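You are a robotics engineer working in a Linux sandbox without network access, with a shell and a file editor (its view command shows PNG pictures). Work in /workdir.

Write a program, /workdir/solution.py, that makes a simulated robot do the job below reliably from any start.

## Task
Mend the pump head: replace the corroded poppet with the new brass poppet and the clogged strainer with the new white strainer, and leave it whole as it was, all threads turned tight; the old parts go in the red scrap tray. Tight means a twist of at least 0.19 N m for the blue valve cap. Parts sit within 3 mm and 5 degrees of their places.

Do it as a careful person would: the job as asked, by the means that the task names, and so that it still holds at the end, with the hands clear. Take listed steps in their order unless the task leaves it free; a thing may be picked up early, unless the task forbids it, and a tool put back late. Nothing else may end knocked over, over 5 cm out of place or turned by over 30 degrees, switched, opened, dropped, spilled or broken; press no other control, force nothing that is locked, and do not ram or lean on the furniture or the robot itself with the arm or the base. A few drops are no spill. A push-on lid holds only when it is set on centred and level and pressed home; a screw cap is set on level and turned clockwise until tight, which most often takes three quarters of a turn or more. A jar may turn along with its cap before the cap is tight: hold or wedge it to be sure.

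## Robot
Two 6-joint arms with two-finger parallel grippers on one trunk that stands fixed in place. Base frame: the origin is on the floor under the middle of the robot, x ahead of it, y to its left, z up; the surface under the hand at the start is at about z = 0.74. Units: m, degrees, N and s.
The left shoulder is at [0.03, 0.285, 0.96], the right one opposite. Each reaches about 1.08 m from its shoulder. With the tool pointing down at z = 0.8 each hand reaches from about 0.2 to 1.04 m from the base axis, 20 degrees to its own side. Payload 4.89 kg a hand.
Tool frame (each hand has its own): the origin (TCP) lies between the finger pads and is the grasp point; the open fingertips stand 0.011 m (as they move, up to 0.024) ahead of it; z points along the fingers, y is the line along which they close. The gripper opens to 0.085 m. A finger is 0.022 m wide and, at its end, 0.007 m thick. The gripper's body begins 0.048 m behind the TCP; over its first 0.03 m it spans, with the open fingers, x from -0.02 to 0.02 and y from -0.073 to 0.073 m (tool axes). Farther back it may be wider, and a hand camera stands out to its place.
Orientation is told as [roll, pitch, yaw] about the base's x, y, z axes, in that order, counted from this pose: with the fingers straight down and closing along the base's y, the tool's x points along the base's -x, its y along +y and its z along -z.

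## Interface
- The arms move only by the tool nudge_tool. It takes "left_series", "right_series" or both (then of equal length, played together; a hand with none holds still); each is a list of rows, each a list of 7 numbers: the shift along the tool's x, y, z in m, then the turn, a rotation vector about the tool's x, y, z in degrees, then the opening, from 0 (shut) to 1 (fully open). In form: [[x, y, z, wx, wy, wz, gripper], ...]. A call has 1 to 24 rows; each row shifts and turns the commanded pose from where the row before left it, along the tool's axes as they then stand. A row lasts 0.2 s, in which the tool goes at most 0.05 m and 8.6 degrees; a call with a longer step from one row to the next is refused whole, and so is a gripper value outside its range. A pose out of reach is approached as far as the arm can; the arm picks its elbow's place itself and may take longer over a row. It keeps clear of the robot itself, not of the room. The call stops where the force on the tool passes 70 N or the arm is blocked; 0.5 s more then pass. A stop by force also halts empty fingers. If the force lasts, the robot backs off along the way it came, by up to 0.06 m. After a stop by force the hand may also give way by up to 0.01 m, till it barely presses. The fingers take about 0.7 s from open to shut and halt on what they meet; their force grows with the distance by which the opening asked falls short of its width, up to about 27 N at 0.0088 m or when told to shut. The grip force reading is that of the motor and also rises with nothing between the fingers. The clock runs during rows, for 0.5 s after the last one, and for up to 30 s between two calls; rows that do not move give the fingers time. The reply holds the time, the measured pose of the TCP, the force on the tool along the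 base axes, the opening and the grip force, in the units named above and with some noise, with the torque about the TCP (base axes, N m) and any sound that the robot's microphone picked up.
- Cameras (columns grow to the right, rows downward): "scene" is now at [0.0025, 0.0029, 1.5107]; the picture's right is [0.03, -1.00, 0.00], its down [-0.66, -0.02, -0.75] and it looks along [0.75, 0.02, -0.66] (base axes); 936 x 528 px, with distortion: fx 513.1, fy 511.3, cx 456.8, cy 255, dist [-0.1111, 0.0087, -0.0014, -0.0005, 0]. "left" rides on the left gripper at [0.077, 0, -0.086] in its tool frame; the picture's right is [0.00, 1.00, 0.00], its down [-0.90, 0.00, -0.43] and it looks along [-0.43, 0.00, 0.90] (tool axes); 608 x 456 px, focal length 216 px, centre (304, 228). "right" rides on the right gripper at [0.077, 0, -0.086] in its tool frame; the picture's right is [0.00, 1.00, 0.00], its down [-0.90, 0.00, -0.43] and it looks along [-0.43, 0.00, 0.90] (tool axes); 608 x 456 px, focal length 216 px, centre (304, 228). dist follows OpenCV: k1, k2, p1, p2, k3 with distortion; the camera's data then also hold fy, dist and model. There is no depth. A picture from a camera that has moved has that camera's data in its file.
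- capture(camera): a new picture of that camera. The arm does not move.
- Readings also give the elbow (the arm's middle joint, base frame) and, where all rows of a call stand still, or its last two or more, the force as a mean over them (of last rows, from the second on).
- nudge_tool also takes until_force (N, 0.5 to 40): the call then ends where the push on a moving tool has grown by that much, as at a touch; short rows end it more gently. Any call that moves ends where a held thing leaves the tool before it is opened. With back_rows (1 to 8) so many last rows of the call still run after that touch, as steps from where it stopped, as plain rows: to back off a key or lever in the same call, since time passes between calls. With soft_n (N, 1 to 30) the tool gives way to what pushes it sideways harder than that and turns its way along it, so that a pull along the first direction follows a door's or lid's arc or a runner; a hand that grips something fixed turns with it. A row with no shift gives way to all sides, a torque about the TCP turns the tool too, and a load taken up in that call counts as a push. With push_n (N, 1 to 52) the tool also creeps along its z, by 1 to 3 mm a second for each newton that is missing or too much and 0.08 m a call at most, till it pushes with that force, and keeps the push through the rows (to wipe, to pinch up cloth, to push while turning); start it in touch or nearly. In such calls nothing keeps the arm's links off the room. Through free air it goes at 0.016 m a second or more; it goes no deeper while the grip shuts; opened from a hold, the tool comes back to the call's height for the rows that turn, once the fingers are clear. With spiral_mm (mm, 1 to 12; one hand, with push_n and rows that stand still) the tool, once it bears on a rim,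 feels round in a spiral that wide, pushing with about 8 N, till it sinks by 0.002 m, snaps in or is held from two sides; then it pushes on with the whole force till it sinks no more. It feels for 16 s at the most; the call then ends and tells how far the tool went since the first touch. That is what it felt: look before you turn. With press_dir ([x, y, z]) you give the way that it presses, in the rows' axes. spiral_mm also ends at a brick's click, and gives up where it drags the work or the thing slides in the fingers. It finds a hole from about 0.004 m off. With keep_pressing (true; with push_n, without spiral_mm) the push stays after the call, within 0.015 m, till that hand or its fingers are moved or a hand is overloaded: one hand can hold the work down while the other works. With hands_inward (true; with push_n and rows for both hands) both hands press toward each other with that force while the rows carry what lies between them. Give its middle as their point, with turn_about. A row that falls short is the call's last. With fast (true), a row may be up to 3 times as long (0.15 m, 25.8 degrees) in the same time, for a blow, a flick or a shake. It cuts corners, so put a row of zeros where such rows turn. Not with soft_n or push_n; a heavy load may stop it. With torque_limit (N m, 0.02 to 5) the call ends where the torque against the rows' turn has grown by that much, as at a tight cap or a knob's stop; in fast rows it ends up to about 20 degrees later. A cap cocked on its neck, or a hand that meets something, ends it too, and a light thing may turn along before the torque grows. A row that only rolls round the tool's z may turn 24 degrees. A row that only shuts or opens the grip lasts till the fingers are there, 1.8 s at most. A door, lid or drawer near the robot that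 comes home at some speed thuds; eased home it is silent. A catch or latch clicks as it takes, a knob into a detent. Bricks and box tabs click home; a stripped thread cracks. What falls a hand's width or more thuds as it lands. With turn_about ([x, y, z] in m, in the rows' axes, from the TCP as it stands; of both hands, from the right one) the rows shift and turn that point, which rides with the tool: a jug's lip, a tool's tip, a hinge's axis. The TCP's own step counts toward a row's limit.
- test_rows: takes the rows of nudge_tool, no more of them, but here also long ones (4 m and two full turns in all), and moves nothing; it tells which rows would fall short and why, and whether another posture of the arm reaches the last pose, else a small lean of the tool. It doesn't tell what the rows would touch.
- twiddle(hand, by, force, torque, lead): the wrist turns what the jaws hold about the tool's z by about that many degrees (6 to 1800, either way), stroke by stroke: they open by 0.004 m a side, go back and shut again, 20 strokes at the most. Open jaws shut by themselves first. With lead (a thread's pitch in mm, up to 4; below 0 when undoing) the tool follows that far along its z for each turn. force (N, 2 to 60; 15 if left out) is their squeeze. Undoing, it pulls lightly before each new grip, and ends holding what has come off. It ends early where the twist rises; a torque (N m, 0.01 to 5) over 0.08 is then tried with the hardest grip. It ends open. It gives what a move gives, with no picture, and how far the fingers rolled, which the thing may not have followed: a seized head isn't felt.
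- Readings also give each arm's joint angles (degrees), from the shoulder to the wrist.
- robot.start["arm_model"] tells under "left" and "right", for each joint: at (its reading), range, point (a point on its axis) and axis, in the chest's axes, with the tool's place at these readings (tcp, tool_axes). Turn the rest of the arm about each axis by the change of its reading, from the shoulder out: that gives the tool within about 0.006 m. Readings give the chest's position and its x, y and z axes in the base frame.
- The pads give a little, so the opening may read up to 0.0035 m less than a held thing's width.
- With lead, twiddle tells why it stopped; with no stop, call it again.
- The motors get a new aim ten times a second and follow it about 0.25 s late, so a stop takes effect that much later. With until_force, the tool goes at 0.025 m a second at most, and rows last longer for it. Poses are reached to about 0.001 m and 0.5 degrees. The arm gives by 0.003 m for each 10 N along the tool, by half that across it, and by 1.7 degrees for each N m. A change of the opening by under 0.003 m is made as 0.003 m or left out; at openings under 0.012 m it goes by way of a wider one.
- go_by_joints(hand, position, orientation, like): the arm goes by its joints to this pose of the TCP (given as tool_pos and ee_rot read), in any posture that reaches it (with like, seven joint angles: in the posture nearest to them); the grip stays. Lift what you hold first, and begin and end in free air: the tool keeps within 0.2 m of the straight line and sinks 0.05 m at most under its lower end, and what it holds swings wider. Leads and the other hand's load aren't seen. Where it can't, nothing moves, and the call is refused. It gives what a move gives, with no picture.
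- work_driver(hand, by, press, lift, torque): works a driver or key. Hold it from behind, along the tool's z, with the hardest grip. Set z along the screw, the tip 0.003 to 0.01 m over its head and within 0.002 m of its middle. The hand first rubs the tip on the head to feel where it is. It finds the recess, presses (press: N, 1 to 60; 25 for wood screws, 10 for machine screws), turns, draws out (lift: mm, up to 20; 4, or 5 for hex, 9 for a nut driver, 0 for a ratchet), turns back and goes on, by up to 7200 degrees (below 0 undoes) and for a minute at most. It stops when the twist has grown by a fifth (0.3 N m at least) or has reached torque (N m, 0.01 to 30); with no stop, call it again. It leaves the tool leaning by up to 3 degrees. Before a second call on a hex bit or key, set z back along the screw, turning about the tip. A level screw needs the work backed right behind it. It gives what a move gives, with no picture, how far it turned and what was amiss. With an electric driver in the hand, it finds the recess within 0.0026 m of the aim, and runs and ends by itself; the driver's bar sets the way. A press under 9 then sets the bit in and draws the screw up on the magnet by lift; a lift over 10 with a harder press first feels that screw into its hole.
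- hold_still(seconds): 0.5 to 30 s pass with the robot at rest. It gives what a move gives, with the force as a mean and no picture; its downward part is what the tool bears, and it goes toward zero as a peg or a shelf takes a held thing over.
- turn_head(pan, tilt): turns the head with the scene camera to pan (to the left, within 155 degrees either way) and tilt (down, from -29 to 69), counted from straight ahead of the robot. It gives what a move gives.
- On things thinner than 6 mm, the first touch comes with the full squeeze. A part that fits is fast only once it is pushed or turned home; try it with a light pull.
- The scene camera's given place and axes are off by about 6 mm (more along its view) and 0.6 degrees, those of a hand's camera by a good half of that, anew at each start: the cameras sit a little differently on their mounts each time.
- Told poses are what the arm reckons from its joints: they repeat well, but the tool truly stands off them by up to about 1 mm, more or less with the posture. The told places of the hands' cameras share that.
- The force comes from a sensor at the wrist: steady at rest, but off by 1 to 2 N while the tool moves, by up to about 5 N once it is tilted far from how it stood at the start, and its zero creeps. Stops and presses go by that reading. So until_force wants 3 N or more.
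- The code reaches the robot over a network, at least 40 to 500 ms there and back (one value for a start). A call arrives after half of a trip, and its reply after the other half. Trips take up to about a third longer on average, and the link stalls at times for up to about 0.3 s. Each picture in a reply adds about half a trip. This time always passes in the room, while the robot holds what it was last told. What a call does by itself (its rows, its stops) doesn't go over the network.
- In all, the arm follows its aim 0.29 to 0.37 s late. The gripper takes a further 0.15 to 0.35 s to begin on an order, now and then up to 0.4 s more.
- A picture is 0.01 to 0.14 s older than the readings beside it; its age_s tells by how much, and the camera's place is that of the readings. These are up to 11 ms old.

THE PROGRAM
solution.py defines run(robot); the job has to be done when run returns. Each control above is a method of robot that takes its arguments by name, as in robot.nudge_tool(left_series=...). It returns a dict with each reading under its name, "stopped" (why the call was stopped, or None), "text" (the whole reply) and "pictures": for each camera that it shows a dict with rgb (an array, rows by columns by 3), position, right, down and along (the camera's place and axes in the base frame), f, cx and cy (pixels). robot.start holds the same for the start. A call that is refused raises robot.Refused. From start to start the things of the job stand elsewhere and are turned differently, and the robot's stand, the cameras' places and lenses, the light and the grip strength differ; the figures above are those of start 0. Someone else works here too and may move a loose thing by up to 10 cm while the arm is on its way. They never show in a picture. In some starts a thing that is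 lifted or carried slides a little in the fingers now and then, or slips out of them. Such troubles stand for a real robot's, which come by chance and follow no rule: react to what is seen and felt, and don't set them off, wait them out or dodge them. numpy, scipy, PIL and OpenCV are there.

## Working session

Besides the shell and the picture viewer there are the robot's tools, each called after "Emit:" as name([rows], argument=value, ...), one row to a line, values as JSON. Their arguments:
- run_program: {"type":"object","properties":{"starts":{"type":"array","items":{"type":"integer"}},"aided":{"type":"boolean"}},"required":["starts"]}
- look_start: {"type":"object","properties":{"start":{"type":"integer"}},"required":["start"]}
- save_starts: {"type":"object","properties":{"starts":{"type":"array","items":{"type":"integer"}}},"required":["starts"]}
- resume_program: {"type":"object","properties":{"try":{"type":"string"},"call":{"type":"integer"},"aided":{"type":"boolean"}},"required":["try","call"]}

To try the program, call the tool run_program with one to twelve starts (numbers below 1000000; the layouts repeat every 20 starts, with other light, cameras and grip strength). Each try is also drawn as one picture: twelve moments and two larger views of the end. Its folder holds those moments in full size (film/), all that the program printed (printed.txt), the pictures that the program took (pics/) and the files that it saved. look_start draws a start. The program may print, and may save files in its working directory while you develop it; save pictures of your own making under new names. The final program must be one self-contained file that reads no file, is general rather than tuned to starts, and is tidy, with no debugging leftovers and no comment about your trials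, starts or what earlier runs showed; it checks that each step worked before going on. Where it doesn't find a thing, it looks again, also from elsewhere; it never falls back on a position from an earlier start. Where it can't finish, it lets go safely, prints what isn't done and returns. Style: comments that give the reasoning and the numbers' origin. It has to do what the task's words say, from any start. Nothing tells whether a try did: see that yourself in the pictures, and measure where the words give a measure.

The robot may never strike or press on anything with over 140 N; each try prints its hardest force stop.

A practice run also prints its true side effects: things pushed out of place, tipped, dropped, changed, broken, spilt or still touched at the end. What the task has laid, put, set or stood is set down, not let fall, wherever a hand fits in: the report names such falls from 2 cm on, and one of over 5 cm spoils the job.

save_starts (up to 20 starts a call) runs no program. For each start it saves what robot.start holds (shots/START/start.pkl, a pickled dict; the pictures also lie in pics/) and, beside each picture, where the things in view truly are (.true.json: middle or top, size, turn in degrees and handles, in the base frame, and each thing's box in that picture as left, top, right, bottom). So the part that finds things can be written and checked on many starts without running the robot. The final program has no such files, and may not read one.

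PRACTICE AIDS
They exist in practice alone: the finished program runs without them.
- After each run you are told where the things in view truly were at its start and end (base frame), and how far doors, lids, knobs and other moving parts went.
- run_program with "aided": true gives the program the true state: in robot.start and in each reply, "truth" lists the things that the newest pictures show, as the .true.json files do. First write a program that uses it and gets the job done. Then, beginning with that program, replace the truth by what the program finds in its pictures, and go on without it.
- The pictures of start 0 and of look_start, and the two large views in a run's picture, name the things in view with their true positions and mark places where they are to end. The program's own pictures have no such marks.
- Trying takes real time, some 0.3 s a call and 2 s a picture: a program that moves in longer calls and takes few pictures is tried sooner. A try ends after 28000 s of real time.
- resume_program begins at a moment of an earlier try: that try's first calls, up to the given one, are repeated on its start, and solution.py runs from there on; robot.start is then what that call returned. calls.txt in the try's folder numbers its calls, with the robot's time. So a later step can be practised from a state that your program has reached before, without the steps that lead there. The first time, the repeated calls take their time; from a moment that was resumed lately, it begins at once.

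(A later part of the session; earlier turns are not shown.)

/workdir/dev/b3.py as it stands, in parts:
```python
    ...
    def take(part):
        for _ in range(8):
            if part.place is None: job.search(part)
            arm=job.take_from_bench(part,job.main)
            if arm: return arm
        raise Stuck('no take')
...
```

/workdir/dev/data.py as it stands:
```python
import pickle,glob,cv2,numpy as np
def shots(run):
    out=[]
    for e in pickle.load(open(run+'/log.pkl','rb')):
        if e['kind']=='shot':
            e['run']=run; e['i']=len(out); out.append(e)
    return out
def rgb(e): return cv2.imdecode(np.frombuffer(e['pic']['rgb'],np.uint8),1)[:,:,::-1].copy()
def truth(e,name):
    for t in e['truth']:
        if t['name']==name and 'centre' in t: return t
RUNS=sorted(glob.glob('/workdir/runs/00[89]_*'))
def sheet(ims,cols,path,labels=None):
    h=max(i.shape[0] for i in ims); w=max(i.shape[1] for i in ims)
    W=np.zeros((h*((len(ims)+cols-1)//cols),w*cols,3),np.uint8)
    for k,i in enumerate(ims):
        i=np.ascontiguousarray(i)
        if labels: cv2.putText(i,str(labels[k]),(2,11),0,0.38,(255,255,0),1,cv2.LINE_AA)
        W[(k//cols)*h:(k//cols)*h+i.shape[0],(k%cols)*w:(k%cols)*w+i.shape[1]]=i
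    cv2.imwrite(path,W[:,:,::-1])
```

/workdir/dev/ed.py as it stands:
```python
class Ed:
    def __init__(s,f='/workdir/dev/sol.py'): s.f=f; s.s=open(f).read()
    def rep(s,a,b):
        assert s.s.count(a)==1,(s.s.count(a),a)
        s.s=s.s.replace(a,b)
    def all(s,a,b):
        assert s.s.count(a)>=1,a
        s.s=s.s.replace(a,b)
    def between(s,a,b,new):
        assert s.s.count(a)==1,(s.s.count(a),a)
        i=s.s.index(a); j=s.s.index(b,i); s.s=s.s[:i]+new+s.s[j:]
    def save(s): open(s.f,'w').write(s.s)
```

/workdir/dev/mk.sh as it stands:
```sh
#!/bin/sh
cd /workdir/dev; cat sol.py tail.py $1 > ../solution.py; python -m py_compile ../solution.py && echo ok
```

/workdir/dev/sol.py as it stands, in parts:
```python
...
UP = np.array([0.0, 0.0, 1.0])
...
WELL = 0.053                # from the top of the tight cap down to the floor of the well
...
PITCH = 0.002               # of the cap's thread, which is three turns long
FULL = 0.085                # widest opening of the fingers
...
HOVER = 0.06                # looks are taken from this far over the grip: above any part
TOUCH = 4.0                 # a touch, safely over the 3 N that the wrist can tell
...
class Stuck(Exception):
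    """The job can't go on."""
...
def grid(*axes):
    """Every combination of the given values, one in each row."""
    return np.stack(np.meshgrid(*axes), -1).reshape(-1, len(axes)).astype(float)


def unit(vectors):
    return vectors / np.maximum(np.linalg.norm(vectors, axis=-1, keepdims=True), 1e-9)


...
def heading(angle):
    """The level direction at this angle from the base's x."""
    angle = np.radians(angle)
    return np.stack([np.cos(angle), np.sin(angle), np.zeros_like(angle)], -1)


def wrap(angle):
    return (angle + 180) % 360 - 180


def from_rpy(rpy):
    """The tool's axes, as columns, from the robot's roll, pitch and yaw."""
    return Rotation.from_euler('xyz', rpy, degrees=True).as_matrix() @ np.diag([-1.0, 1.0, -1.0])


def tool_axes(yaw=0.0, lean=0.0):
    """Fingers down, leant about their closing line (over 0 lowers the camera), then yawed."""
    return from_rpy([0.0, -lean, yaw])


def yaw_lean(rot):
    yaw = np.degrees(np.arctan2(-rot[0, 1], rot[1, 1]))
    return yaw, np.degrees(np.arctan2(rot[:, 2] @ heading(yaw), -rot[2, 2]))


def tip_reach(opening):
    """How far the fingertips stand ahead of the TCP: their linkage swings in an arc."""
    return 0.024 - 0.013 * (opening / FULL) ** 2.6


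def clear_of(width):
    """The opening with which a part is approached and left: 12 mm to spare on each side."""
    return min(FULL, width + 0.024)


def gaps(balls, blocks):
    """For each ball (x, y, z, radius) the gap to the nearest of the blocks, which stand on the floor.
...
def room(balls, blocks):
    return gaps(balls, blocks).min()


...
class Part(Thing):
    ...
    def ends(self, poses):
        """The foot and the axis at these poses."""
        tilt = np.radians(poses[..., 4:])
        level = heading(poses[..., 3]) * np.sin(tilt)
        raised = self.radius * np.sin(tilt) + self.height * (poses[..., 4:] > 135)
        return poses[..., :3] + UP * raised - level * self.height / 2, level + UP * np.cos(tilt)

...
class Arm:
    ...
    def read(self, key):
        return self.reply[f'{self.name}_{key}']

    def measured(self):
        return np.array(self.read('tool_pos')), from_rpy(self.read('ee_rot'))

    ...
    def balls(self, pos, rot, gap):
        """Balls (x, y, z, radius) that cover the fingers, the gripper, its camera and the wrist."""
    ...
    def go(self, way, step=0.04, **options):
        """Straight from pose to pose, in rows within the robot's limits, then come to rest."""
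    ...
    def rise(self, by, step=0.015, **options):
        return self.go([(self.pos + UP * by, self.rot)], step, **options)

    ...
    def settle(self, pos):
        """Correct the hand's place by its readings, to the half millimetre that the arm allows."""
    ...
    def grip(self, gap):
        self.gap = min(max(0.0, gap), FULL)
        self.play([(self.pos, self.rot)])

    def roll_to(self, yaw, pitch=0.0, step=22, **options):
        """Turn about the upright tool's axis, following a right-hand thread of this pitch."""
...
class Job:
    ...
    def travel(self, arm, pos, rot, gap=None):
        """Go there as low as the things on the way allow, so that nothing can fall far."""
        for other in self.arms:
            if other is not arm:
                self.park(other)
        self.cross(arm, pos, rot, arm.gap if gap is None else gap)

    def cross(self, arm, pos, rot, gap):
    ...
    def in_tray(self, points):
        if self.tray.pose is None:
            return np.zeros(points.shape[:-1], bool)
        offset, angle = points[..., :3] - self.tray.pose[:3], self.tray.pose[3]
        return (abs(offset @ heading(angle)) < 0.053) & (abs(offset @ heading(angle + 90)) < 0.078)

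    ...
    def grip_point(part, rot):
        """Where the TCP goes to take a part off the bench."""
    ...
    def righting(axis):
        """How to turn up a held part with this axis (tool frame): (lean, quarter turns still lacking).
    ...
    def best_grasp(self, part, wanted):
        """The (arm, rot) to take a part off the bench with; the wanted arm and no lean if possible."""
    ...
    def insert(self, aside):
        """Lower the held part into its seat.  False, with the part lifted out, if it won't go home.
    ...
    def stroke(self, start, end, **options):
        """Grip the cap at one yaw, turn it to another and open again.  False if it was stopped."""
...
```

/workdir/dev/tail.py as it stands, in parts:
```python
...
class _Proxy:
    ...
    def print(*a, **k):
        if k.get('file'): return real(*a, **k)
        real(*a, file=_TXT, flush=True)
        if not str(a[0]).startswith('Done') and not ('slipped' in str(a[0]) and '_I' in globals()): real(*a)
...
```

```bash
cd /workdir; cat dev/b2.py; echo ------; cat dev/b1.py; echo -----; cat dev/inj.py; sed -n 108,118p runs/020_start54/calls.txt | cut -c1-200; ls dev
```

```text
# experiment: cap and white strainer are put upside down / lying on purpose, then recovered
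def _experiment(robot):
    job=Job(robot); job.survey()
    def upset(part,flips):
        # make the program believe that the part is upside down, so that it turns it over
        part.fell=True; part.pose=part.swapped(part.pose)
        for _ in range(flips):
            arm=None
            while arm is None:
                if part.place is None: job.search(part)
                arm=job.take_from_bench(part,job.main)
            job.set_down(arm,lambda: job.bench_landing(arm,job.main,job.well))
        part.lose(part.pose); part.fell,part.doubtful=True,part.hollow
        _say('UPSET DONE',part.name)
    def tryit(f,*a):
        try: f(*a)
        except Slipped: job.note_slip(next(a for a in job.arms if a.load).load)
        except Stuck as s:
            print('STUCK',s)
            for arm in job.arms:
                if arm.load: arm.feel_down(BENCH+0.02); job.release(arm)
    job.open_pump()
    tryit(job.carry,job.old_strainer,'tray'); tryit(job.carry,job.spring,'bench'); tryit(job.carry,job.old_poppet,'tray'); tryit(job.carry,job.new_poppet,'pump')
    tryit(upset,job.spring,1); tryit(job.carry,job.spring,'pump')
    tryit(upset,job.new_strainer,2); tryit(job.carry,job.new_strainer,'pump')
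    tryit(upset,job.cap,2); tryit(job.close_pump); job.withdraw()
------
_BUDGET={'white strainer':2,'spring':2,'clogged strainer':1,'corroded poppet':1,'brass poppet':1}
def _experiment(robot):
    job=Job(robot); job.survey()
    def tryit(part,goal):
        try: job.carry(part,goal)
        except Stuck as s:
            print('STUCK',s)
            for arm in job.arms:
                if arm.load: arm.feel_down(BENCH+0.02); job.release(arm)
    job.open_pump()
    tryit(job.old_strainer,'tray'); tryit(job.spring,'bench'); tryit(job.old_poppet,'tray'); tryit(job.new_poppet,'pump'); tryit(job.spring,'pump'); tryit(job.new_strainer,'pump')
-----

# ---- test harness: drop the load at random moments
BUDGET = dict(globals().get('_BUDGET', {}))
_send = Arm.send; _close = Job.close_on; _I = dict(rng=None, left=None, used={})
def _inj_close(self, part, arm, *a, **k):
    ok = _close(self, part, arm, *a, **k)
    if _I['rng'] is None:
        _I['rng'] = np.random.default_rng(int(self.robot.start['pictures']['scene']['rgb'].sum()) + globals().get('_SEED', 0))
    _I['left'] = None
    if ok and _I['used'].get(part.name, 0) < BUDGET.get(part.name, 0) and _I['rng'].random() < globals().get('_P', 0.8):
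        _I['left'] = _I['rng'].uniform(0.02, 0.32)
    return ok
def _inj_send(self, rows, **options):
    if self.load and _I['left'] is not None and 'push_n' not in options:
        d = np.cumsum([np.linalg.norm(r[:3]) + 0.002 * np.linalg.norm(r[3:]) for r in rows])
        if d[-1] > _I['left'] and options.get('until_force', 9) > 4:
            k = int(np.argmax(d > _I['left'])); _I['left'] = None
            _I['used'][self.load.name] = _I['used'].get(self.load.name, 0) + 1
            wide = min(1, (self.read('opening') + 0.014) / FULL)
            series = [[*map(float, row), self.gap / FULL if i < k - 1 else wide] for i, row in enumerate(rows[:k + 2])]
            _say('INJECT', self.load.name, 'row', k)
            self.robot.nudge_tool(**{f'{self.name}_series': series})
            self.robot.nudge_tool(**{f'{self.name}_series': [[0, 0, 0, 0, 0, 0, wide]] * 2})
            self.pos, self.rot = self.measured()
            self.reply = self.robot.nudge_tool(**{f'{self.name}_series': [[0, 0, 0, 0, 0, 0, self.gap / FULL]]})
            self.pos, self.rot = self.measured()
            raise Slipped
        _I['left'] -= d[-1]
    return _send(self, rows, **options)
Job.close_on = _inj_close; Arm.send = _inj_send
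_slip = Job.note_slip
def _inj_slip(self, part, *a, **k):
    arm = next(arm for arm in self.arms if arm.load); at = arm.pos - self.well
    _slip(self, part, *a, **k)
    _ST['watch'] = (part.name, at)
Job.note_slip = _inj_slip
108 258.2 s nudge_tool
109 259.2 s nudge_tool
110 260.5 s nudge_tool
111 261.8 s nudge_tool
112 266.4 s nudge_tool
113 268.3 s nudge_tool
114 269.7 s nudge_tool
115 272.7 s nudge_tool
116 274.3 s nudge_tool
117 275.5 s nudge_tool
118 277.0 s nudge_tool
b1.py
b2.py
b3.py
cal.pkl
cal.py
common.py
crop.py
data.py
e1.py
e2.py
e3.py
e4.py
e5.py
e6.py
ed.py
geo.py
inj.py
lg.sh
lib.py
mk.sh
mont.py
mounts.pkl
mounts2.pkl
neg.pkl
off.py
pk.py
proto.py
r0.pkl
r1.pkl
slides.py
sm.py
sol.py
sol_v1.py
spr2.pkl
spring.pkl
st.py
t1.py
t2.py
t3.py
t4.py
t4r.py
t5.py
t6.py
t7.py
t8.py
t9.py
tail.py
tip.py
u1.py
u2.py
u3.py
v1.py
v2.py
vis.py
w1.py
w2.py
w3.py
w4.py
w5.py
w6.py
w7.py
w8.py
```

```bash
cd /workdir; cat > dev/c1.py <<'E'
def _experiment(robot):
    job=Job(robot); arm=job.main=job.arms[0]
    job.well=np.array([0.8402,-0.0005,0.852]); arm.gap=0.0815
    for cw in (30,90,180,290):
        job.stroke(150,150-cw,torque_limit=0.3)
        print('cw',cw,arm.read('torque'),arm.read('tool_pos'))
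        for k in range(1+(cw>150)):
            arm.roll_to(-140); arm.settle(job.well+UP*(WELL-0.01)); arm.grip(0)
            w=arm.roll_to(150,PITCH,12,torque_limit=0.3)
            print('  back',w,arm.read('ee_rot'),arm.read('torque'),arm.read('tool_pos'))
            if k==(cw>150):
                ok=arm.rise(0.01,0.005,until_force=8)
                print('  lifted',ok)
                if ok: return
            arm.grip(0.0815)
E
sh dev/mk.sh c1.py
```

```text
ok
```

Emit:
resume_program(try="020_start54", call=115, aided=true)

```text
start 54: the program ran to its end; ended at 295 s after 10 calls; force stops 0; side effects: rw cap is still touched; picture: runs/021_start54/film.png
truly, at the start (base frame, m): brass poppet middle [0.747, -0.032, 0.76], turned -51.0 degrees; white strainer middle [0.923, 0.131, 0.763], turned 147.0 degrees; blue valve cap middle [0.84, 0.0, 0.881], turned -90.0 degrees; red scrap tray top [0.87, -0.27, 0.744], turned -90.0 degrees
truly, at the end (base frame, m): brass poppet middle [0.747, -0.032, 0.76], turned -51.0 degrees; white strainer middle [0.923, 0.131, 0.763], turned 147.0 degrees; blue valve cap middle [0.84, 0.0, 0.899], turned -112.0 degrees; clogged strainer middle [0.84, 0.0, 0.875], turned -90.0 degrees; red scrap tray top [0.87, -0.27, 0.744], turned -90.0 degrees; red scrap tray middle [0.87, -0.27, 0.757], turned -90.0 degrees; leaflet middle [1.161, -0.107, 0.873], turned -86.0 degrees
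cw 30 [0.1, -0.11, 0.0] [0.8406, -0.0002, 0.895]
  back True [0.2, 0.0, 149.8] [0.01, 0.0, 0.0] [0.8403, -0.0004, 0.8969]
  lifted True
calls 10 cpu 1
```

```bash
cd /workdir; cat dev/off.py; python - <<'E'
import pickle,numpy as np,sys
sys.path.insert(0,'dev')
import sol
from off import job
J=job()
L=pickle.load(open('runs/020_start4/log.pkl','rb'))
k=0
for e in L:
    if e['kind']=='move' and e['hand']+'_series' in e['kw']:
        h=e['hand']; r=e['reply']; arm=[a for a in J.arms if a.name==h][0]
        pos=np.array(r[h+'_tool_pos']); rot=sol.from_rpy(r[h+'_ee_rot']); y,l=sol.yaw_lean(rot)
        bend=pos-0.242*rot[:,2]; out=bend-arm.base
        sw=np.degrees(np.arctan2(out[1],out[0])+arm.side*np.arcsin(0.134/np.hypot(*out[:2])))
        ja=r[h+'_joint angles']
        if abs(y)>100 and abs(l)>3 or k%40==0: print(h,pos,round(y),round(l),'swing',round(sw,1),ja,'pred',round(sw-y,1))
        k+=1
E
```

```text
# offline helpers around the real solution
from data import *
import sol,os,time
from sol import *
class Fake:
    start=pickle.load(open('/workdir/shots/0/start.pkl','rb'))
def job(pump=None):
    j=Job(Fake)
    if pump is not None: j.well=np.array([pump[0],pump[1],0.852])
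    return j
J=job()
PART={'blue valve cap':'cap','white strainer':'new_strainer','clogged strainer':'old_strainer','valve spring':'spring','brass poppet':'new_poppet','corroded poppet':'old_poppet'}
def pic(e): return dict(e['pic'],rgb=rgb(e))
_M=pickle.load(open('mounts2.pkl','rb')) if os.path.exists('mounts2.pkl') else {}
def mount(S,cam):
    k=(S[0]['run'],cam)
    if k not in _M:
        V=[e for e in S if e['cam']==cam and e['opening']>0.084][:7]
        _M[k]=np.median([camera_place(pic(e))[1] for e in V],0); pickle.dump(_M,open('mounts2.pkl','wb'))
    return _M[k]
def view(S,e):
    if e['cam']=='scene': return View(pic(e))
    p,R=e['pose']; return View(pic(e),p+R@mount(S,e['cam']),CAMERA_AXES@R.T)
def foot(t): return np.array([*t['centre'][:2],t['foot_top_z'][0]])
np.set_printoptions(precision=2,suppress=True,linewidth=200)
def view2(e):
    if e['cam']=='scene': return View(pic(e))
    p,R=e['pose']; return View(pic(e),p+R@e['mount'],CAMERA_AXES@R.T)
right [ 0.5  -0.42  1.  ] 0 0 swing -17.8 [-17.7, -6.3, 0.0, 117.3, 111.0, 89.8, -17.9] pred -18.0
right [ 0.84 -0.05  0.9 ] 139 0 swing 16.3 [16.3, 58.5, 0.0, 37.8, 96.4, 89.9, -122.6] pred -122.6
right [ 0.71 -0.15  0.8 ] 0 0 swing 11.3 [11.3, 41.2, 0.0, 86.5, 127.8, 89.6, 10.9] pred 10.9
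left [0.77 0.13 0.83] 163 -12 swing -11.9 [12.0, 42.8, 0.0, 82.7, 137.6, 88.9, 175.3] pred -175.2
left [0.77 0.13 0.83] 163 -12 swing -11.9 [11.9, 42.9, 0.0, 82.8, 137.8, 88.8, 175.2] pred -175.1
left [0.77 0.13 0.86] 163 -12 swing -11.9 [11.9, 40.5, 0.0, 81.8, 134.4, 88.8, 175.2] pred -175.1
left [0.77 0.12 0.86] 163 -12 swing -12.3 [12.3, 40.7, 0.0, 81.6, 134.4, 88.9, 175.6] pred -175.5
left [0.77 0.12 0.79] 163 -12 swing -12.3 [12.3, 46.5, 0.0, 83.2, 141.8, 88.9, 175.6] pred -175.4
left [0.77 0.12 0.77] 163 -12 swing -12.2 [12.2, 48.1, 0.0, 83.6, 143.8, 88.9, 175.6] pred -175.4
left [0.77 0.12 0.77] 163 -12 swing -12.2 [12.2, 48.1, 0.0, 83.6, 143.8, 88.9, 175.6] pred -175.4
left [0.77 0.12 0.82] 163 -12 swing -12.3 [12.3, 43.9, 0.0, 82.7, 138.7, 88.9, 175.7] pred -175.5
left [0.5  0.42 1.  ] 0 0 swing 17.8 [-17.8, -6.0, 0.0, 117.1, 110.9, 89.8, -17.9] pred 17.9
```

```bash
cd /workdir/dev; cp sol.py sol_v2.py; python - <<'E'
from ed import Ed
e=Ed()
e.between('''    def wrist(self, pos, rot):''','''    def balls(self, pos, rot, gap):''','''    # The lengths are those of the arm's model: 0.242 from the TCP to the last bend, from there
    # 0.134 across and 0.1 along the arm's plane to the wrist, and 0.817 on to the shoulder.

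    def swing(self, pos, rot):
        """The heading of the arm's plane at this pose."""
        x, y, _ = pos - 0.242 * rot[:, 2] - self.base
        return np.degrees(np.arctan2(y, x) + self.side * np.arcsin(min(1, 0.134 / np.hypot(x, y))))

    def wrist(self, pos, rot):
        bend, across = pos - 0.242 * rot[:, 2], heading(self.swing(pos, rot) + 90)
        return bend - across * ((bend - self.base) @ across) - 0.1 * unit(np.cross(rot[:, 2], across))

    def spare(self, pos, rot):
        """How much farther the arm could stretch at this pose."""
        return 0.817 - np.linalg.norm(self.wrist(pos, rot) - self.base)

    def angles(self, pos, rot):
        """Yaw and lean, the yaw counted the way round that the wrist has to take."""
        (yaw, lean), swing = yaw_lean(rot), self.swing(pos, rot)
        return np.array([swing + wrap(yaw - swing), lean])

    def reaches(self, pos, rot):
        """Whether it can work here, from HOVER above.  The wrist rolls 175 from the arm's plane."""
        return (abs(wrap(yaw_lean(rot)[0] - self.swing(pos, rot))) < 168
                and min(self.spare(pos + shift, rot) for shift in (0, UP * (HOVER + 0.01))) > 0.003)

''')
e.rep('''            balls += [(0, way * (half + 0.002), tip_reach(gap) - 0.012, 0.012),
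                      (0, way * (half + 0.01), -0.015, 0.017),
''','''            balls += [(x, way * (half + 0.0035), tip - 0.005, 0.005) for x in (-0.006, 0.006)]
            balls += [(0, way * (half + 0.004), tip - 0.018, 0.012), (0, way * (half + 0.01), -0.02, 0.016),
''')
e.rep('''        half = gap / 2
''','''        half, tip = gap / 2, tip_reach(gap)
''')
e.rep('''np.array(yaw_lean(arm.rot)), np.array(yaw_lean(rot))''','''arm.angles(arm.pos, arm.rot), arm.angles(pos, rot)''')
e.rep('''        if self.rise(lowest - self.pos[2], 0.003, until_force=TOUCH):
            return None
        return self.measured()[0][2]
''','''        way = self.pos[2] - lowest      # in one call, as the force is counted from a call's start
        self.rise(-way, max(0.003, way / 22), until_force=TOUCH)
        return self.measured()[0][2] if self.reply['stopped'] else None
''')
e.between('''    def best_grasp(self''','''    def take_from_bench''','''    def best_grasp(self, part, wanted):
        """The (arm, rot, shift) to take a part off the bench with.

        Where there is room that is the wanted arm, with no lean and no shift.  Close to something
        else the hand shifts aside, and takes the part 6 mm off the middle of the pads.
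        """
        blocks, axis = self.blocks(part), part.ends(part.pose)[1]
        if part.lying:
            angles = grid(wrap(part.pose[3] + np.arange(0, 360, 90)), [26, 12, 0, -12, -26])
        else:
            angles = grid(np.arange(-165, 166, 15), [0, 8, 14, 20, 26, -12, -24])
        options = []
        for arm, (yaw, lean), aside in itertools.product(self.arms, angles, (0, 0.006, -0.006)):
            rot, shift = tool_axes(yaw, lean), aside * heading(yaw)
            pos, span = self.grip_point(part, rot) + shift, part.span(rot)
            gap = arm.reaches(pos, rot) and min(room(arm.balls(pos, rot, width), blocks)
                                                for width in (span, clear_of(span)))
            if gap < 0.002:
                continue
            # A cost of 100 is one more set-down on the way.
            ends_at, lacking = self.righting(axis @ rot)
            cost = 0.1 * abs(yaw - self.yaw) + abs(lean) + 1500 * max(0, 0.02 - gap) + 2000 * abs(aside)
            cost += 100 * (lacking + (arm is not wanted or ends_at is None or abs(ends_at) > 1 or lacking > 0))
            options.append((cost, arm, rot, shift))
        if not options:
            raise Stuck(f'no hand can get at the {part.name}')
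        return min(options, key=lambda option: option[0])[1:]

''')
e.rep('''        arm, rot = self.best_grasp(part, wanted)
        self.travel(arm, self.grip_point(part, rot) + UP * HOVER,''','''        arm, rot, shift = self.best_grasp(part, wanted)
        self.travel(arm, self.grip_point(part, rot) + shift + UP * HOVER,''')
e.rep('''        pos = self.grip_point(part, rot)
        arm.go(''','''        pos = self.grip_point(part, rot) + shift
        arm.go(''')
e.rep('''                if min(arm.spare(pos + shift, rot) for shift in (0, UP * HOVER, -0.03 * rot[:, 2])) < 0.005:
''','''                if not arm.reaches(pos, rot) or arm.spare(pos - 0.03 * rot[:, 2], rot) < 0.005:
''')
e.rep('''            yaw = wrap(180 - np.degrees(np.arctan2(top[1], top[0])))
            angles = [(yaw if yaw > -150 else 179, lean)]
''','''            angles = [(wrap(yaw - np.degrees(np.arctan2(top[1], top[0]))), lean) for yaw in (160, 180, 200)]
''')
e.save()
E
cat > g1.py <<'E'
# grasp coverage next to the pump and the tray
from off import *
import sys,importlib
M=importlib.import_module(sys.argv[1])
rng=np.random.default_rng(0)
N=int(sys.argv[2])
for name in ('spring','new_poppet','new_strainer','cap'):
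  for lying in (0,1):
    ok=0;bad=[];t0=time.process_time()
    for i in range(N):
        j=M.Job(Fake); p=[(0.84,-0.1),(0.84,0),(0.84,0.1),(0.89,0.15)][i%4]
        j.well=np.array([*p,0.852]); j.tray.pose=np.array([p[0]+0.03,p[1]-0.27,0.74,0,0]); j.leaflet.pose=np.array([p[0]+0.32,p[1]-0.1,0.74,0,0])
        j.main=j.arms[p[1]>0.01]
        part=getattr(j,name); part.place='bench'; B=j.blocks(part)
        while 1:
            pose=np.array([p[0]+rng.uniform(-.12,.12),p[1]+rng.uniform(-.22,.15),0.74,rng.uniform(0,360)*lying,lying*(90 if part.plain else 100)])
            f,a=part.ends(pose)
            pts=[]
            for r,lo,hi in part.cylinders:
                for z in (lo,hi):
                    if lying: pts+=[f+a*z+s*r*np.cross(a,UP) for s in(-1,0,1)]
                    else: pts+=list(f+r*heading(np.arange(0,360,30)))
            pts=np.array(pts); pts[:,2]=0.74
            g=M.room(np.c_[pts,np.zeros(len(pts))],B)
            if 0.0002<g<0.008 and not j.in_tray(pose): break
        part.pose=pose
        try: j.best_grasp(part,j.main); ok+=1
        except M.Stuck: bad.append(np.round([*(pose[:2]-p),pose[3]%360],3).tolist())
    print(name,lying,ok,'/',N,'cpu',round((time.process_time()-t0)/N,2),bad[:4])
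E
python g1.py sol_v2 40 & python g1.py sol 40 > /tmp/g.txt; wait; echo; cat /tmp/g.txt
```

```text
spring 0 21 / 40 cpu 0.19 [[0.074, -0.013, 0.0], [0.037, -0.119, 0.0], [0.074, -0.039, 0.0], [-0.004, 0.113, 0.0]]
spring 1 20 / 40 cpu 0.05 [[0.08, -0.058, 198.241], [-0.04, -0.124, 34.838], [0.074, -0.113, 175.458], [0.076, -0.17, 14.69]]
new_poppet 0 32 / 40 cpu 0.21 [[0.072, 0.023, 0.0], [0.073, -0.058, 0.0], [0.07, -0.001, 0.0], [0.076, -0.014, 0.0]]
new_poppet 1 24 / 40 cpu 0.05 [[0.07, -0.101, 98.703], [0.058, -0.165, 20.707], [0.08, 0.015, 348.624], [-0.021, -0.179, 289.082]]
new_strainer 0 35 / 40 cpu 0.23 [[0.081, 0.024, 0.0], [0.083, -0.102, 0.0], [0.082, -0.037, 0.0], [0.082, 0.035, 0.0]]
new_strainer 1 28 / 40 cpu 0.05 [[-0.089, 0.038, 307.847], [-0.03, -0.179, 185.622], [0.072, -0.176, 115.239], [0.084, -0.047, 279.432]]
cap 0 37 / 40 cpu 0.25 [[0.09, -0.015, 0.0], [0.106, -0.212, 0.0], [0.088, 0.003, 0.0]]
cap 1 25 / 40 cpu 0.05 [[0.093, -0.099, 282.789], [0.003, -0.16, 326.651], [0.093, -0.032, 64.714], [-0.068, -0.204, 33.46]]

spring 0 30 / 40 cpu 1.2 [[0.074, -0.013, 0.0], [0.074, -0.039, 0.0], [0.069, -0.014, 0.0], [0.071, -0.002, 0.0]]
spring 1 23 / 40 cpu 0.17 [[-0.04, -0.124, 34.838], [0.074, -0.113, 175.458], [0.08, -0.093, 172.635], [0.071, -0.058, 91.277]]
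new_poppet 0 35 / 40 cpu 1.04 [[0.073, -0.058, 0.0], [0.076, -0.014, 0.0], [0.071, -0.028, 0.0], [0.071, 0.024, 0.0]]
new_poppet 1 25 / 40 cpu 0.15 [[0.08, 0.015, 348.624], [0.042, -0.176, 260.195], [-0.021, -0.179, 289.082], [0.063, 0.09, 122.723]]
new_strainer 0 36 / 40 cpu 1.02 [[0.081, 0.024, 0.0], [0.082, -0.037, 0.0], [0.082, 0.035, 0.0], [0.079, 0.007, 0.0]]
new_strainer 1 31 / 40 cpu 0.17 [[0.015, -0.18, 188.262], [0.072, -0.176, 115.239], [-0.051, -0.215, 224.644], [0.087, -0.02, 292.076]]
cap 0 39 / 40 cpu 1.14 [[0.088, 0.003, 0.0]]
cap 1 32 / 40 cpu 0.16 [[0.003, -0.16, 326.651], [0.092, -0.149, 146.883], [0.109, -0.202, 321.334], [-0.058, -0.205, 37.228]]
```

```bash
cd /workdir; grep -h FELL runs/*/log.txt | sed -e 's/  */ /g' | sort | cut -c1-120; grep -l "slipped out" runs/*/log.txt | xargs grep -L INJECT
```

```text
FELL brass poppet from [ 0.003 0.155 -0.027] to [0.013 0.157 0.009] tilt 101
FELL brass poppet from [ 0.008 0.159 -0.025] to [0.005 0.141 0.009] tilt 101
FELL brass poppet from [ 0.018 0.179 -0.012] to [0.018 0.142 0.009] tilt 101
FELL brass poppet from [ 0.03 0.18 -0.012] to [0.028 0.18 0.02 ] tilt 0
FELL brass poppet from [ 0.044 0.237 -0.011] to [0.044 0.236 0.02 ] tilt 0
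FELL brass poppet from [-0.021 0.238 -0.025] to [-0.014 0.236 0.02 ] tilt 0
FELL brass poppet from [-0.034 0.209 -0.012] to [-0.008 0.339 0.009] tilt 101
FELL brass poppet from [-0.038 0.003 0.073] to [-0.225 0.123 0.009] tilt 101
FELL brass poppet from [-0.074 0.106 0.016] to [-0.118 0.216 0.009] tilt 101
FELL brass poppet from [-0.075 0.036 0.037] to [-0.125 0.057 0.02 ] tilt 0
FELL brass poppet from [-0.103 0.098 0.029] to [-0.128 0.177 0.009] tilt 101
FELL brass poppet from [0. 0. 0.074] to [ 0.031 -0.001 0.13 ] tilt 89
FELL brass poppet from [0.025 0.12 0.026] to [0.026 0.122 0.009] tilt 101
FELL clogged strainer from [ 0.004 -0.044 0.105] to [-0. 0.001 0.135] tilt 0
FELL clogged strainer from [ 0.008 -0.066 0.106] to [-0.116 -0.217 0.02 ] tilt 90
FELL clogged strainer from [ 0.01 -0.086 0.066] to [ 0.009 -0.075 0.085] tilt 0
FELL clogged strainer from [ 0.023 -0.221 0.018] to [ 0.02 -0.15 0.02] tilt 90
FELL clogged strainer from [ 0.025 -0.244 0.009] to [-0.212 -0.76 -0.717] tilt 0
FELL clogged strainer from [-0.037 -0.08 0.065] to [-0.017 -0.124 0.02 ] tilt 90
FELL clogged strainer from [-0.043 -0.108 0.059] to [-0.217 -0.008 0.02 ] tilt 90
FELL clogged strainer from [-0.068 -0.171 0.031] to [-0.049 -0.13 0.023] tilt 0
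FELL clogged strainer from [-0.092 -0.2 0.008] to [-0.074 -0.159 0.023] tilt 0
FELL corroded poppet from [ 0.01 -0.088 0.041] to [-0.003 -0.055 0.081] tilt 24
FELL corroded poppet from [ 0.015 -0.139 0.035] to [-0.018 -0.137 0.009] tilt 101
FELL corroded poppet from [ 0.03 -0.242 -0.008] to [ 0.03 -0.23 0.024] tilt 0
FELL corroded poppet from [-0.026 -0.064 0.074] to [-0.007 -0.018 0.138] tilt 16
FELL corroded poppet from [-0.083 -0.179 0.009] to [-0.101 -0.122 0.009] tilt 101
FELL corroded poppet from [-0.099 -0.238 -0.005] to [-0.1 -0.215 0.009] tilt 101
FELL spring from [-0. 0. 0.07] to [0.001 0. 0.138] tilt 0
FELL spring from [-0.032 0.017 0.094] to [-0.199 0.033 0.016] tilt 180
FELL spring from [-0.047 0.12 0.018] to [-0.129 0.148 0.009] tilt 90
FELL spring from [-0.048 0.215 -0.025] to [-0.109 0.218 0.009] tilt 90
FELL spring from [-0.051 0.052 0.062] to [-0.137 0.024 0.016] tilt 0
FELL spring from [-0.077 0.112 0.014] to [-0.197 0.122 0.009] tilt 90
FELL spring from [-0.08 0.17 -0.025] to [-0.131 0.282 0.009] tilt 90
FELL spring from [-0.098 0.06 0.008] to [-1.067 0.205 -0.731] tilt 90
FELL spring from [-0.101 0.019 0.008] to [-0.084 0.008 0.016] tilt 180
FELL spring from [-0.11 0.061 -0.022] to [-0.11 0.059 0.016] tilt 0
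FELL spring from [-0.131 -0.06 -0.023] to [-0.134 -0.018 0.009] tilt 90
FELL spring from [-0.173 0.018 -0.004] to [-0.502 -0.011 -0.731] tilt 90
FELL spring from [0.001 0.001 0.096] to [-0.432 -0.214 -0.731] tilt 90
FELL white strainer from [-0.012 0.015 0.107] to [-0.085 0.228 0.02 ] tilt 90
FELL white strainer from [-0.014 -0.009 0.103] to [-0.888 -1.149 -0.717] tilt 180
FELL white strainer from [-0.028 0.162 -0.013] to [0.002 0.192 0.023] tilt 0
FELL white strainer from [-0.04 0.056 0.074] to [-0.397 0.176 -0.72 ] tilt 90
FELL white strainer from [-0.056 0.04 0.073] to [-0.082 0.051 0.023] tilt 0
FELL white strainer from [-0.096 0.016 0.002] to [-0.082 0.06 0.023] tilt 0
FELL white strainer from [-0.098 -0.062 0.017] to [-0.147 -0.06 0.02 ] tilt 90
FELL white strainer from [-0.106 0.198 -0.012] to [-0.095 0.251 0.023] tilt 0
FELL white strainer from [-0.107 0.048 -0.036] to [-0.106 0.049 0.023] tilt 0
FELL white strainer from [-0.123 0. 0.027] to [-0.166 0. 0.023] tilt 0
FELL white strainer from [-0.15 0.04 -0.013] to [-0.107 0.073 0.023] tilt 0
FELL white strainer from [0.001 0. 0.074] to [-0.225 -0.165 0.02 ] tilt 91
FELL white strainer from [0.001 0.002 0.105] to [-0.196 0.301 -0.72 ] tilt 90
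runs/015_start11/log.txt
runs/015_start18/log.txt
runs/015_start4/log.txt
runs/018_start45/log.txt
runs/019_start3/log.txt
runs/020_start4/log.txt
runs/020_start52/log.txt
runs/020_start54/log.txt
```

```bash
cd /workdir; for r in 015_start11 015_start18 015_start4 018_start45 019_start3 020_start4 020_start52; do echo "== $r"; grep -B4 -A9 "slipped out" runs/$r/log.txt | grep -v "hold_still\|SHOT\|note_slip" | sed -e 's/\[[a-z_<]*\] *$//' -e 's/F\[[^]]*\] Tz [-0-9.]*//' | cut -c1-170 | head -9; done
```

```text
== 015_start11
134 308.5 l x7 [0.7971, 0.2313, 0.7798] [0.2, -0.2, -0.3]  op 0.036 {'until_force': 6} 
135 310.2 l x1 [0.7971, 0.2313, 0.7798] [0.2, -0.2, -0.3]  op 0.0116  
136 312.4 l x6 [0.7969, 0.2313, 0.8397] [0.2, -0.2, -0.3]  op 0.0116  
137 314.5 l x8 [0.7344, 0.1372, 0.8399] [0.3, -0.3, -0.3]  op 0.0  [go<cross<travel<set_down<carry] ['stopped in row 6 (left hand): the held thing left the tool; the comm
The brass poppet slipped out of the fingers.
140 321.7 l x4 [0.734, 0.137, 0.9402] [0.1, -0.1, 0.0]  op 0.0848  
     find brass poppet 0.23 [0.7835 0.1629 0.74   0.     0.    ] err [-4.5  7.9] tilt 101 cpu 0.3
     find brass poppet 0.54 [  0.7908   0.1539   0.74   -45.72   100.    ] err [ 2.8 -1.1] tilt 101 cpu 0.8
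142 325.9 l x8 [0.7947, 0.1498, 0.825] [0.1, 0.2, -45.8]  op 0.036  
== 015_start18
175 380.5 r x7 [0.7699, 0.131, 0.7797] [0.0, -0.2, 0.2]  op 0.036 {'until_force': 6} 
176 382.1 r x1 [0.7699, 0.131, 0.7798] [0.0, -0.2, 0.2]  op 0.0119  
177 384.1 r x6 [0.7703, 0.1313, 0.8398] [0.0, -0.2, 0.2]  op 0.0119  
178 385.8 r x11 [0.8019, 0.0495, 0.8781] [0.1, -0.2, 0.2]  op 0.0  [go<cross<travel<insert<carry] ['stopped in row 5 (right hand): the held thing left the tool; the comma
The brass poppet slipped out of the fingers.
181 396.7 r x24 [0.5001, -0.4196, 1.0001] [0.1, -0.2, 0.2]  op 0.0  
182 401.8 l x21 [0.8, 0.0484, 0.939] [0.0, 0.0, 29.8]  op 0.0847  
     find brass poppet 0.76 [0.7826 0.0999 0.74   0.     0.    ] err [ 0.6 -0.1] tilt 0 cpu 0.2
     find brass poppet 0.35 [  0.7827   0.0993   0.74    63.8141 100.    ] err [ 0.7 -0.7] tilt 0 cpu 0.5
== 015_start4
209 436.1 r x2 [0.6897, -0.0511, 0.8211] [0.3, 0.1, 0.0]  op 0.0815  
210 438.8 r x7 [0.69, -0.0507, 0.7766] [0.3, 0.1, 0.0]  op 0.0815 {'until_force': 6} 
211 440.3 r x1 [0.6898, -0.0509, 0.7755] [0.3, 0.1, 0.0]  op 0.0568  
212 442.4 r x6 [0.6889, -0.0512, 0.836] [0.3, 0.1, 0.0]  op 0.0485  [go<rise<take_from_bench<carry<close_pump] ['stopped in row 6 (right hand): the held thing left the to
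The valve cap slipped out of the fingers.
215 449.0 r x4 [0.6893, -0.0515, 0.9409] [-0.2, 0.2, 0.0]  op 0.0851  
     find valve cap 0.51 [0.6844 0.0129 0.74   0.     0.    ] err [-1.6 -0.1] tilt 90 cpu 0.1
     find valve cap 0.82 [  0.6865   0.018    0.74   -90.9533  90.    ] err [0.5 5. ] tilt 90 cpu 0.3
217 453.4 r x15 [0.6865, 0.0134, 0.8333] [-0.3, -26.0, 89.0]  op 0.0812  
== 018_start45
161 347.4 l x7 [0.8582, 0.2288, 0.78] [0.0, 0.0, 0.1]  op 0.0355 {'until_force': 6} 
162 349.0 l x1 [0.8582, 0.2288, 0.78] [0.0, 0.0, 0.1]  op 0.0115  
163 350.9 l x6 [0.8582, 0.2289, 0.8397] [0.0, 0.0, 0.1]  op 0.0115  
164 352.8 l x11 [0.8467, 0.1195, 0.9215] [0.0, 0.0, 0.1]  op 0.0  [go<cross<travel<insert<carry] ['stopped in row 6 (left hand): the held thing left the tool; the command
The brass poppet slipped out of the fingers.
167 359.9 l x6 [0.8465, 0.1193, 0.9402] [0.0, 0.1, 29.9]  op 0.0851  
     find brass poppet 0.27 [0.8567 0.2011 0.74   0.     0.    ] err [  1.7 -11.9] tilt 101 cpu 0.2
     find brass poppet 0.71 [  0.8569   0.2145   0.74    84.5075 100.    ] err [1.9 1.5] tilt 101 cpu 1.3
169 366.5 l x20 [0.8584, 0.2296, 0.8273] [0.1, -26.0, -95.6]  op 0.0358  
== 019_start3
246 532.0 r x2 [0.6669, -0.1576, 0.8094] [0.5, 0.2, 19.7]  op 0.0565  
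247 534.6 r x7 [0.6672, -0.1573, 0.7646] [0.5, 0.3, 19.7]  op 0.0565 {'until_force': 6} 
248 536.3 r x1 [0.6672, -0.1573, 0.7646] [0.5, 0.3, 19.7]  op 0.032  
249 537.6 r x5 [0.6674, -0.1574, 0.8242] [0.5, 0.2, 19.7]  op 0.0232  [go<rise<take_from_bench<take<upset] ['stopped in row 5 (right hand): the held thing left the tool; 
The spring slipped out of the fingers.
252 545.1 r x9 [0.6674, -0.1577, 0.9398] [0.1, -0.1, -29.8]  op 0.0848  
     find spring 0.59 [ 0.6686 -0.1442  0.74    0.      0.    ] err [-5.4  9.8] tilt 90 cpu 0.4
     find spring 0.87 [  0.6748  -0.1538   0.74   109.28    90.    ] err [0.8 0.2] tilt 90 cpu 2.6
254 550.7 r x8 [0.6715, -0.1452, 0.8272] [0.0, -26.3, -70.6]  op 0.0428  
== 020_start4
124 266.3 l x7 [0.8489, 0.0816, 0.7797] [0.1, -0.3, -89.8]  op 0.0363 {'until_force': 6} 
125 267.8 l x1 [0.8489, 0.0817, 0.7799] [0.1, -0.3, -89.8]  op 0.0116  
126 269.7 l x6 [0.8486, 0.0819, 0.8398] [0.1, -0.3, -89.8]  op 0.0116  
127 272.2 l x14 [0.787, 0.0665, 0.8402] [0.1, -0.3, -50.1]  op 0.0  [go<cross<travel<set_down<carry] ['stopped in row 6 (left hand): the held thing left the tool; the com
The brass poppet slipped out of the fingers.
130 280.6 l x13 [0.787, 0.0662, 0.9401] [-0.2, 0.0, 29.8]  op 0.0851  
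     find brass poppet 0.38 [0.8457 0.0884 0.74   0.     0.    ] err [-10.3  -5.6] tilt 101 cpu 0.4
     find brass poppet 0.69 [  0.8569   0.0932   0.74    22.9222 100.    ] err [ 0.9 -0.8] tilt 101 cpu 2.6
132 286.0 l x7 [0.8655, 0.0968, 0.8293] [-0.2, 12.0, 22.8]  op 0.036  
== 020_start52
97 234.3 r x6 [0.8395, -0.0997, 0.8931] [-0.1, -0.2, -0.1]  op 0.0428 {'until_force': 6} 
98 236.0 r x1 [0.8395, -0.0997, 0.8931] [-0.1, -0.2, -0.1]  op 0.0184  
99 239.6 r x13 [0.8393, -0.0996, 0.9525] [-0.1, -0.2, -0.1]  op 0.0184 {'until_force': 8.0} 
100 242.9 r x12 [0.8131, 0.0553, 0.8487] [-0.2, -0.1, -0.1]  op 0.0  [go<cross<travel<set_down<carry] ['heard: thud', 'stopped in row 10 (right hand): the held thing left
The spring slipped out of the fingers.
103 254.1 r x24 [0.5, -0.4191, 1.0004] [0.0, -0.3, -0.1]  op 0.0  
104 255.2 r x1 [0.5001, -0.4189, 1.0003] [-0.1, -0.2, -0.1]  op 0.0  
105 260.4 l x21 [0.8113, 0.053, 0.9412] [0.1, -0.2, 29.6]  op 0.0851  
     find spring 0.69 [0.8244 0.0115 0.74   0.     0.    ] err [ 2.4 -0.5] tilt 0 cpu 0.4
```

```bash
cd /workdir/dev; cat > g2.py <<'E'
from off import *
np.set_printoptions(precision=3)
for p in [(0.84,-0.1),(0.84,0),(0.84,0.1),(0.89,0.15)]:
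    j=Job(Fake); j.well=np.array([*p,0.852]); j.tray.pose=np.array([p[0]+0.03,p[1]-0.27,0.74,0,0]); j.leaflet.pose=np.array([p[0]+0.32,p[1]-0.1,0.74,0,0])
    j.main=j.arms[p[1]>0.01]; j.cap.place=j.old_strainer.place=None
    part=j.spring; part.place='bench'; part.pose=np.array([p[0]+0.072,p[1]-0.013,0.74,0,0]); B=j.blocks(part)
    res=[]
    for arm in j.arms:
      for yaw in range(-165,166,15):
        for lean in (0,8,14,-12,-24):
          for aside in (0,.006,-.006):
            rot=tool_axes(yaw,lean); pos=j.grip_point(part,rot)+aside*heading(yaw)
            g=gaps(arm.balls(pos,rot,0.043),B)
            res.append((g.min(),int(g.argmin()),arm.name,yaw,lean,aside,round(arm.spare(pos,rot),3),round(arm.spare(pos+UP*0.07,rot),3),arm.reaches(pos,rot)))
    res.sort(reverse=True); print(p); print(res[:2]); print([r for r in res if r[-1]][:2])
E
python g2.py | sed 's/np\.[a-z_0-9A-Z]*//g'
```

```text
(0.84, -0.1)
[((0.0028472687103273846), 12, 'right', 165, 0, -0.006, (0.015), (0.007), ), ((0.0028472687103273846), 12, 'left', 165, 0, -0.006, (-0.086), (-0.093), )]
[((0.0028472687103273846), 12, 'right', 165, 0, -0.006, (0.015), (0.007), ), ((-0.0021906326933560016), 12, 'right', 165, 0, 0, (0.02), (0.012), )]
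(0.84, 0)
[((0.0028472687103273846), 12, 'right', 165, 0, -0.006, (-0.024), (-0.031), ), ((0.0028472687103273846), 12, 'left', 165, 0, -0.006, (-0.037), (-0.044), )]
[((-0.012293677114792786), 16, 'right', 30, 8, 0, (0.014), (0.008), ), ((-0.01273772442024864), 1, 'right', -150, -12, -0.006, (0.024), (0.019), )]
(0.84, 0.1)
[((0.0028472687103273846), 12, 'right', 165, 0, -0.006, (-0.071), (-0.078), ), ((0.0028472687103273846), 12, 'left', 165, 0, -0.006, (0.004), (-0.003), )]
[((-0.006214928950968639), 1, 'left', -165, 0, 0.006, (0.015), (0.008), ), ((-0.006571152422706738), 16, 'left', 150, 0, 0.006, (0.016), (0.009), )]
(0.89, 0.15)
[((0.0028472687103273846), 12, 'right', 165, 0, -0.006, (-0.14), (-0.147), ), ((0.0028472687103273846), 12, 'left', 165, 0, -0.006, (-0.027), (-0.034), )]
[((-0.01273772442024864), 1, 'left', -150, -12, -0.006, (0.009), (0.003), ), ((-0.013751011071256713), 10, 'left', -45, 8, 0, (0.01), (0.003), )]
```

```bash
cd /workdir/dev; cat > g3.py <<'E'
from off import *
import itertools,collections
rng=np.random.default_rng(0); N=60
def feasible(j,part,B,skews,spares,asides,leans):
    for arm,q,sk,lean,aside,sp in itertools.product(j.arms,range(0,360,90),skews,leans,asides,spares):
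        yaw=wrap(part.pose[3]+q+sk); rot=tool_axes(yaw,lean); span=part.span(rot)
        pos=j.grip_point(part,rot)+aside*heading(yaw)
        if arm.reaches(pos,rot) and min(room(arm.balls(pos,rot,w),B) for w in (span,min(FULL,span+sp)))>0.002: return True
    return False
L=[26,12,0,-12,-26]; A=(0,.006,-.006)
V=dict(base=((0,),(0.024,),A,L),narrow=((0,),(0.01,),A,L),skew=((0,20,-20),(0.024,),A,L),both=((0,15,-15),(0.014,),A,L),far=((0,),(0.024,),(0,.006,-.006,.011,-.011),L),nf=((0,),(0.01,),(0,.006,-.006,.011,-.011),L),lean=((0,),(0.024,),A,L+[-45]))
for name in ('spring','new_poppet','new_strainer','cap'):
    ok=collections.Counter()
    for i in range(N):
        j=Job(Fake); p=[(0.84,-0.1),(0.84,0),(0.84,0.1),(0.89,0.15)][i%4]
        j.well=np.array([*p,0.852]); j.tray.pose=np.array([p[0]+0.03,p[1]-0.27,0.74,0,0]); j.leaflet.pose=np.array([p[0]+0.32,p[1]-0.1,0.74,0,0])
        j.main=j.arms[p[1]>0.01]; j.cap.place=None
        part=getattr(j,name); part.place='bench'; B=j.blocks(part)
        while 1:
            pose=np.array([p[0]+rng.uniform(-.12,.04),p[1]+rng.uniform(-.22,.15),0.74,rng.uniform(0,360),(90 if part.plain else 100)])
            f,a=part.ends(pose); pts=[]
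            for r,lo,hi in part.cylinders:
                for z in (lo,hi): pts+=[f+a*z+s*r*np.cross(a,UP) for s in(-1,0,1)]
            pts=np.array(pts); pts[:,2]=0.74
            g=room(np.c_[pts,np.zeros(len(pts))],B)
            if 0.0002<g<0.008 and not j.in_tray(pose): break
        part.pose=pose
        for k,v in V.items(): ok[k]+=feasible(j,part,B,*v)
    print(name,dict(ok))
E
python g3.py
```

```text
spring {'base': 53, 'narrow': 54, 'skew': 60, 'both': 59, 'far': 55, 'nf': 56, 'lean': 55}
new_poppet {'base': 55, 'narrow': 56, 'skew': 60, 'both': 60, 'far': 58, 'nf': 58, 'lean': 57}
new_strainer {'base': 51, 'narrow': 52, 'skew': 58, 'both': 58, 'far': 56, 'nf': 57, 'lean': 52}
cap {'base': 56, 'narrow': 56, 'skew': 60, 'both': 60, 'far': 58, 'nf': 59, 'lean': 56}
```

```bash
cd /workdir; for r in runs/018_start4[0-9] runs/020_start5[35-9]; do grep "feel_down<feel_top" $r/log.txt | sed -e 's/.*\[[-0-9.]*, [-0-9.]*, \(0\.9[0-9]*\)\].*/\1/' | tr '\n' ' '; echo; done; cat dev/b3.py
```

```text
0.9 0.9343 0.9152 0.9172 0.9222 0.9345 0.9286 
0.9287 0.9349 0.9157 0.9176 0.9227 0.9348 0.9289 
0.9291 0.9351 0.9159 0.9177 0.9228 0.935 0.929 
0.9 0.9 0.9158 0.9 0.9225 0.9348 0.9287 
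0.9289 0.9347 0.9156 0.9 0.9226 0.9348 0.9286 
0.9295 0.9357 0.9165 0.9185 0.9 0.9357 0.9295 
0.9291 0.9 0.9 0.9179 0.9226 0.9351 0.929 
0.9289 0.9 0.9157 0.9179 0.9227 0.9 0.929 
0.9289 0.9351 0.9157 0.9181 0.9229 0.9349 0.9292 
0.9293 0.9 0.9159 0.918 0.9232 0.9351 0.9292 
0.929 0.935 0.9158 0.9178 0.9229 0.9352 0.9289 
0.9289 0.9352 0.9156 0.918 0.9229 0.9 0.929 
0.9293 0.9355 0.9161 0.9183 0.9232 0.9353 0.9 
0.9287 0.9346 0.9155 0.9 0.9 0.9 0.9285 
0.9289 0.9348 0.9156 0.9 0.9 0.9347 0.9286 
0.9291 0.9353 0.916 0.9179 0.9229 0.9354 0.9292 
# experiment: every part is laid down, and must then be taken by its ends
_grid=grid; _E=dict(on=False)
def grid(*axes):
    if _E['on'] and len(axes)==2 and list(axes[1])==[26,12,0,-12,-26]:
        part=_E['on']; axes=([y for y in axes[0] if abs(np.cos(np.radians(y-part.pose[3])))<0.5],axes[1])
    return _grid(*axes)
def _experiment(robot):
    job=Job(robot); job.survey()
    def take(part):
        for _ in range(8):
            if part.place is None: job.search(part)
            arm=job.take_from_bench(part,job.main)
            if arm: return arm
        raise Stuck('no take')
    def upset(part):
        part.fell=True
        rot=tool_axes(0,20); arm=job.arms[0] if part.pose[1]<0.15 else job.arms[1]
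        bg=job.best_grasp; job.best_grasp=lambda *a:(arm,rot)
        try: arm=take(part)
        finally: del job.best_grasp
        job.righting=lambda axis:(-70,0)
        try: job.set_down(arm,lambda: job.bench_landing(arm,job.main,job.well))
        finally: del job.righting
        job.search(part)
        _say('UPSET DONE',part.name,part.pose[3:])
        _E['on']=part
        try: arm=take(part)
        finally: _E['on']=False
        job.set_down(arm,lambda: job.bench_landing(arm,job.main,job.well))
    def tryit(f,*a):
        try: f(*a)
        except Slipped: job.note_slip(next(a for a in job.arms if a.load).load)
        except Stuck as s:
            print('STUCK',s)
            for arm in job.arms:
                if arm.load: arm.feel_down(BENCH+0.02); job.release(arm)
    job.open_pump()
    tryit(job.carry,job.old_strainer,'tray'); tryit(job.carry,job.spring,'bench'); tryit(job.carry,job.old_poppet,'tray')
    tryit(upset,job.new_poppet); tryit(job.carry,job.new_poppet,'pump')
    tryit(upset,job.spring); tryit(job.carry,job.spring,'pump')
    tryit(upset,job.new_strainer); tryit(job.carry,job.new_strainer,'pump')
    tryit(upset,job.cap); tryit(job.close_pump); job.withdraw()
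```

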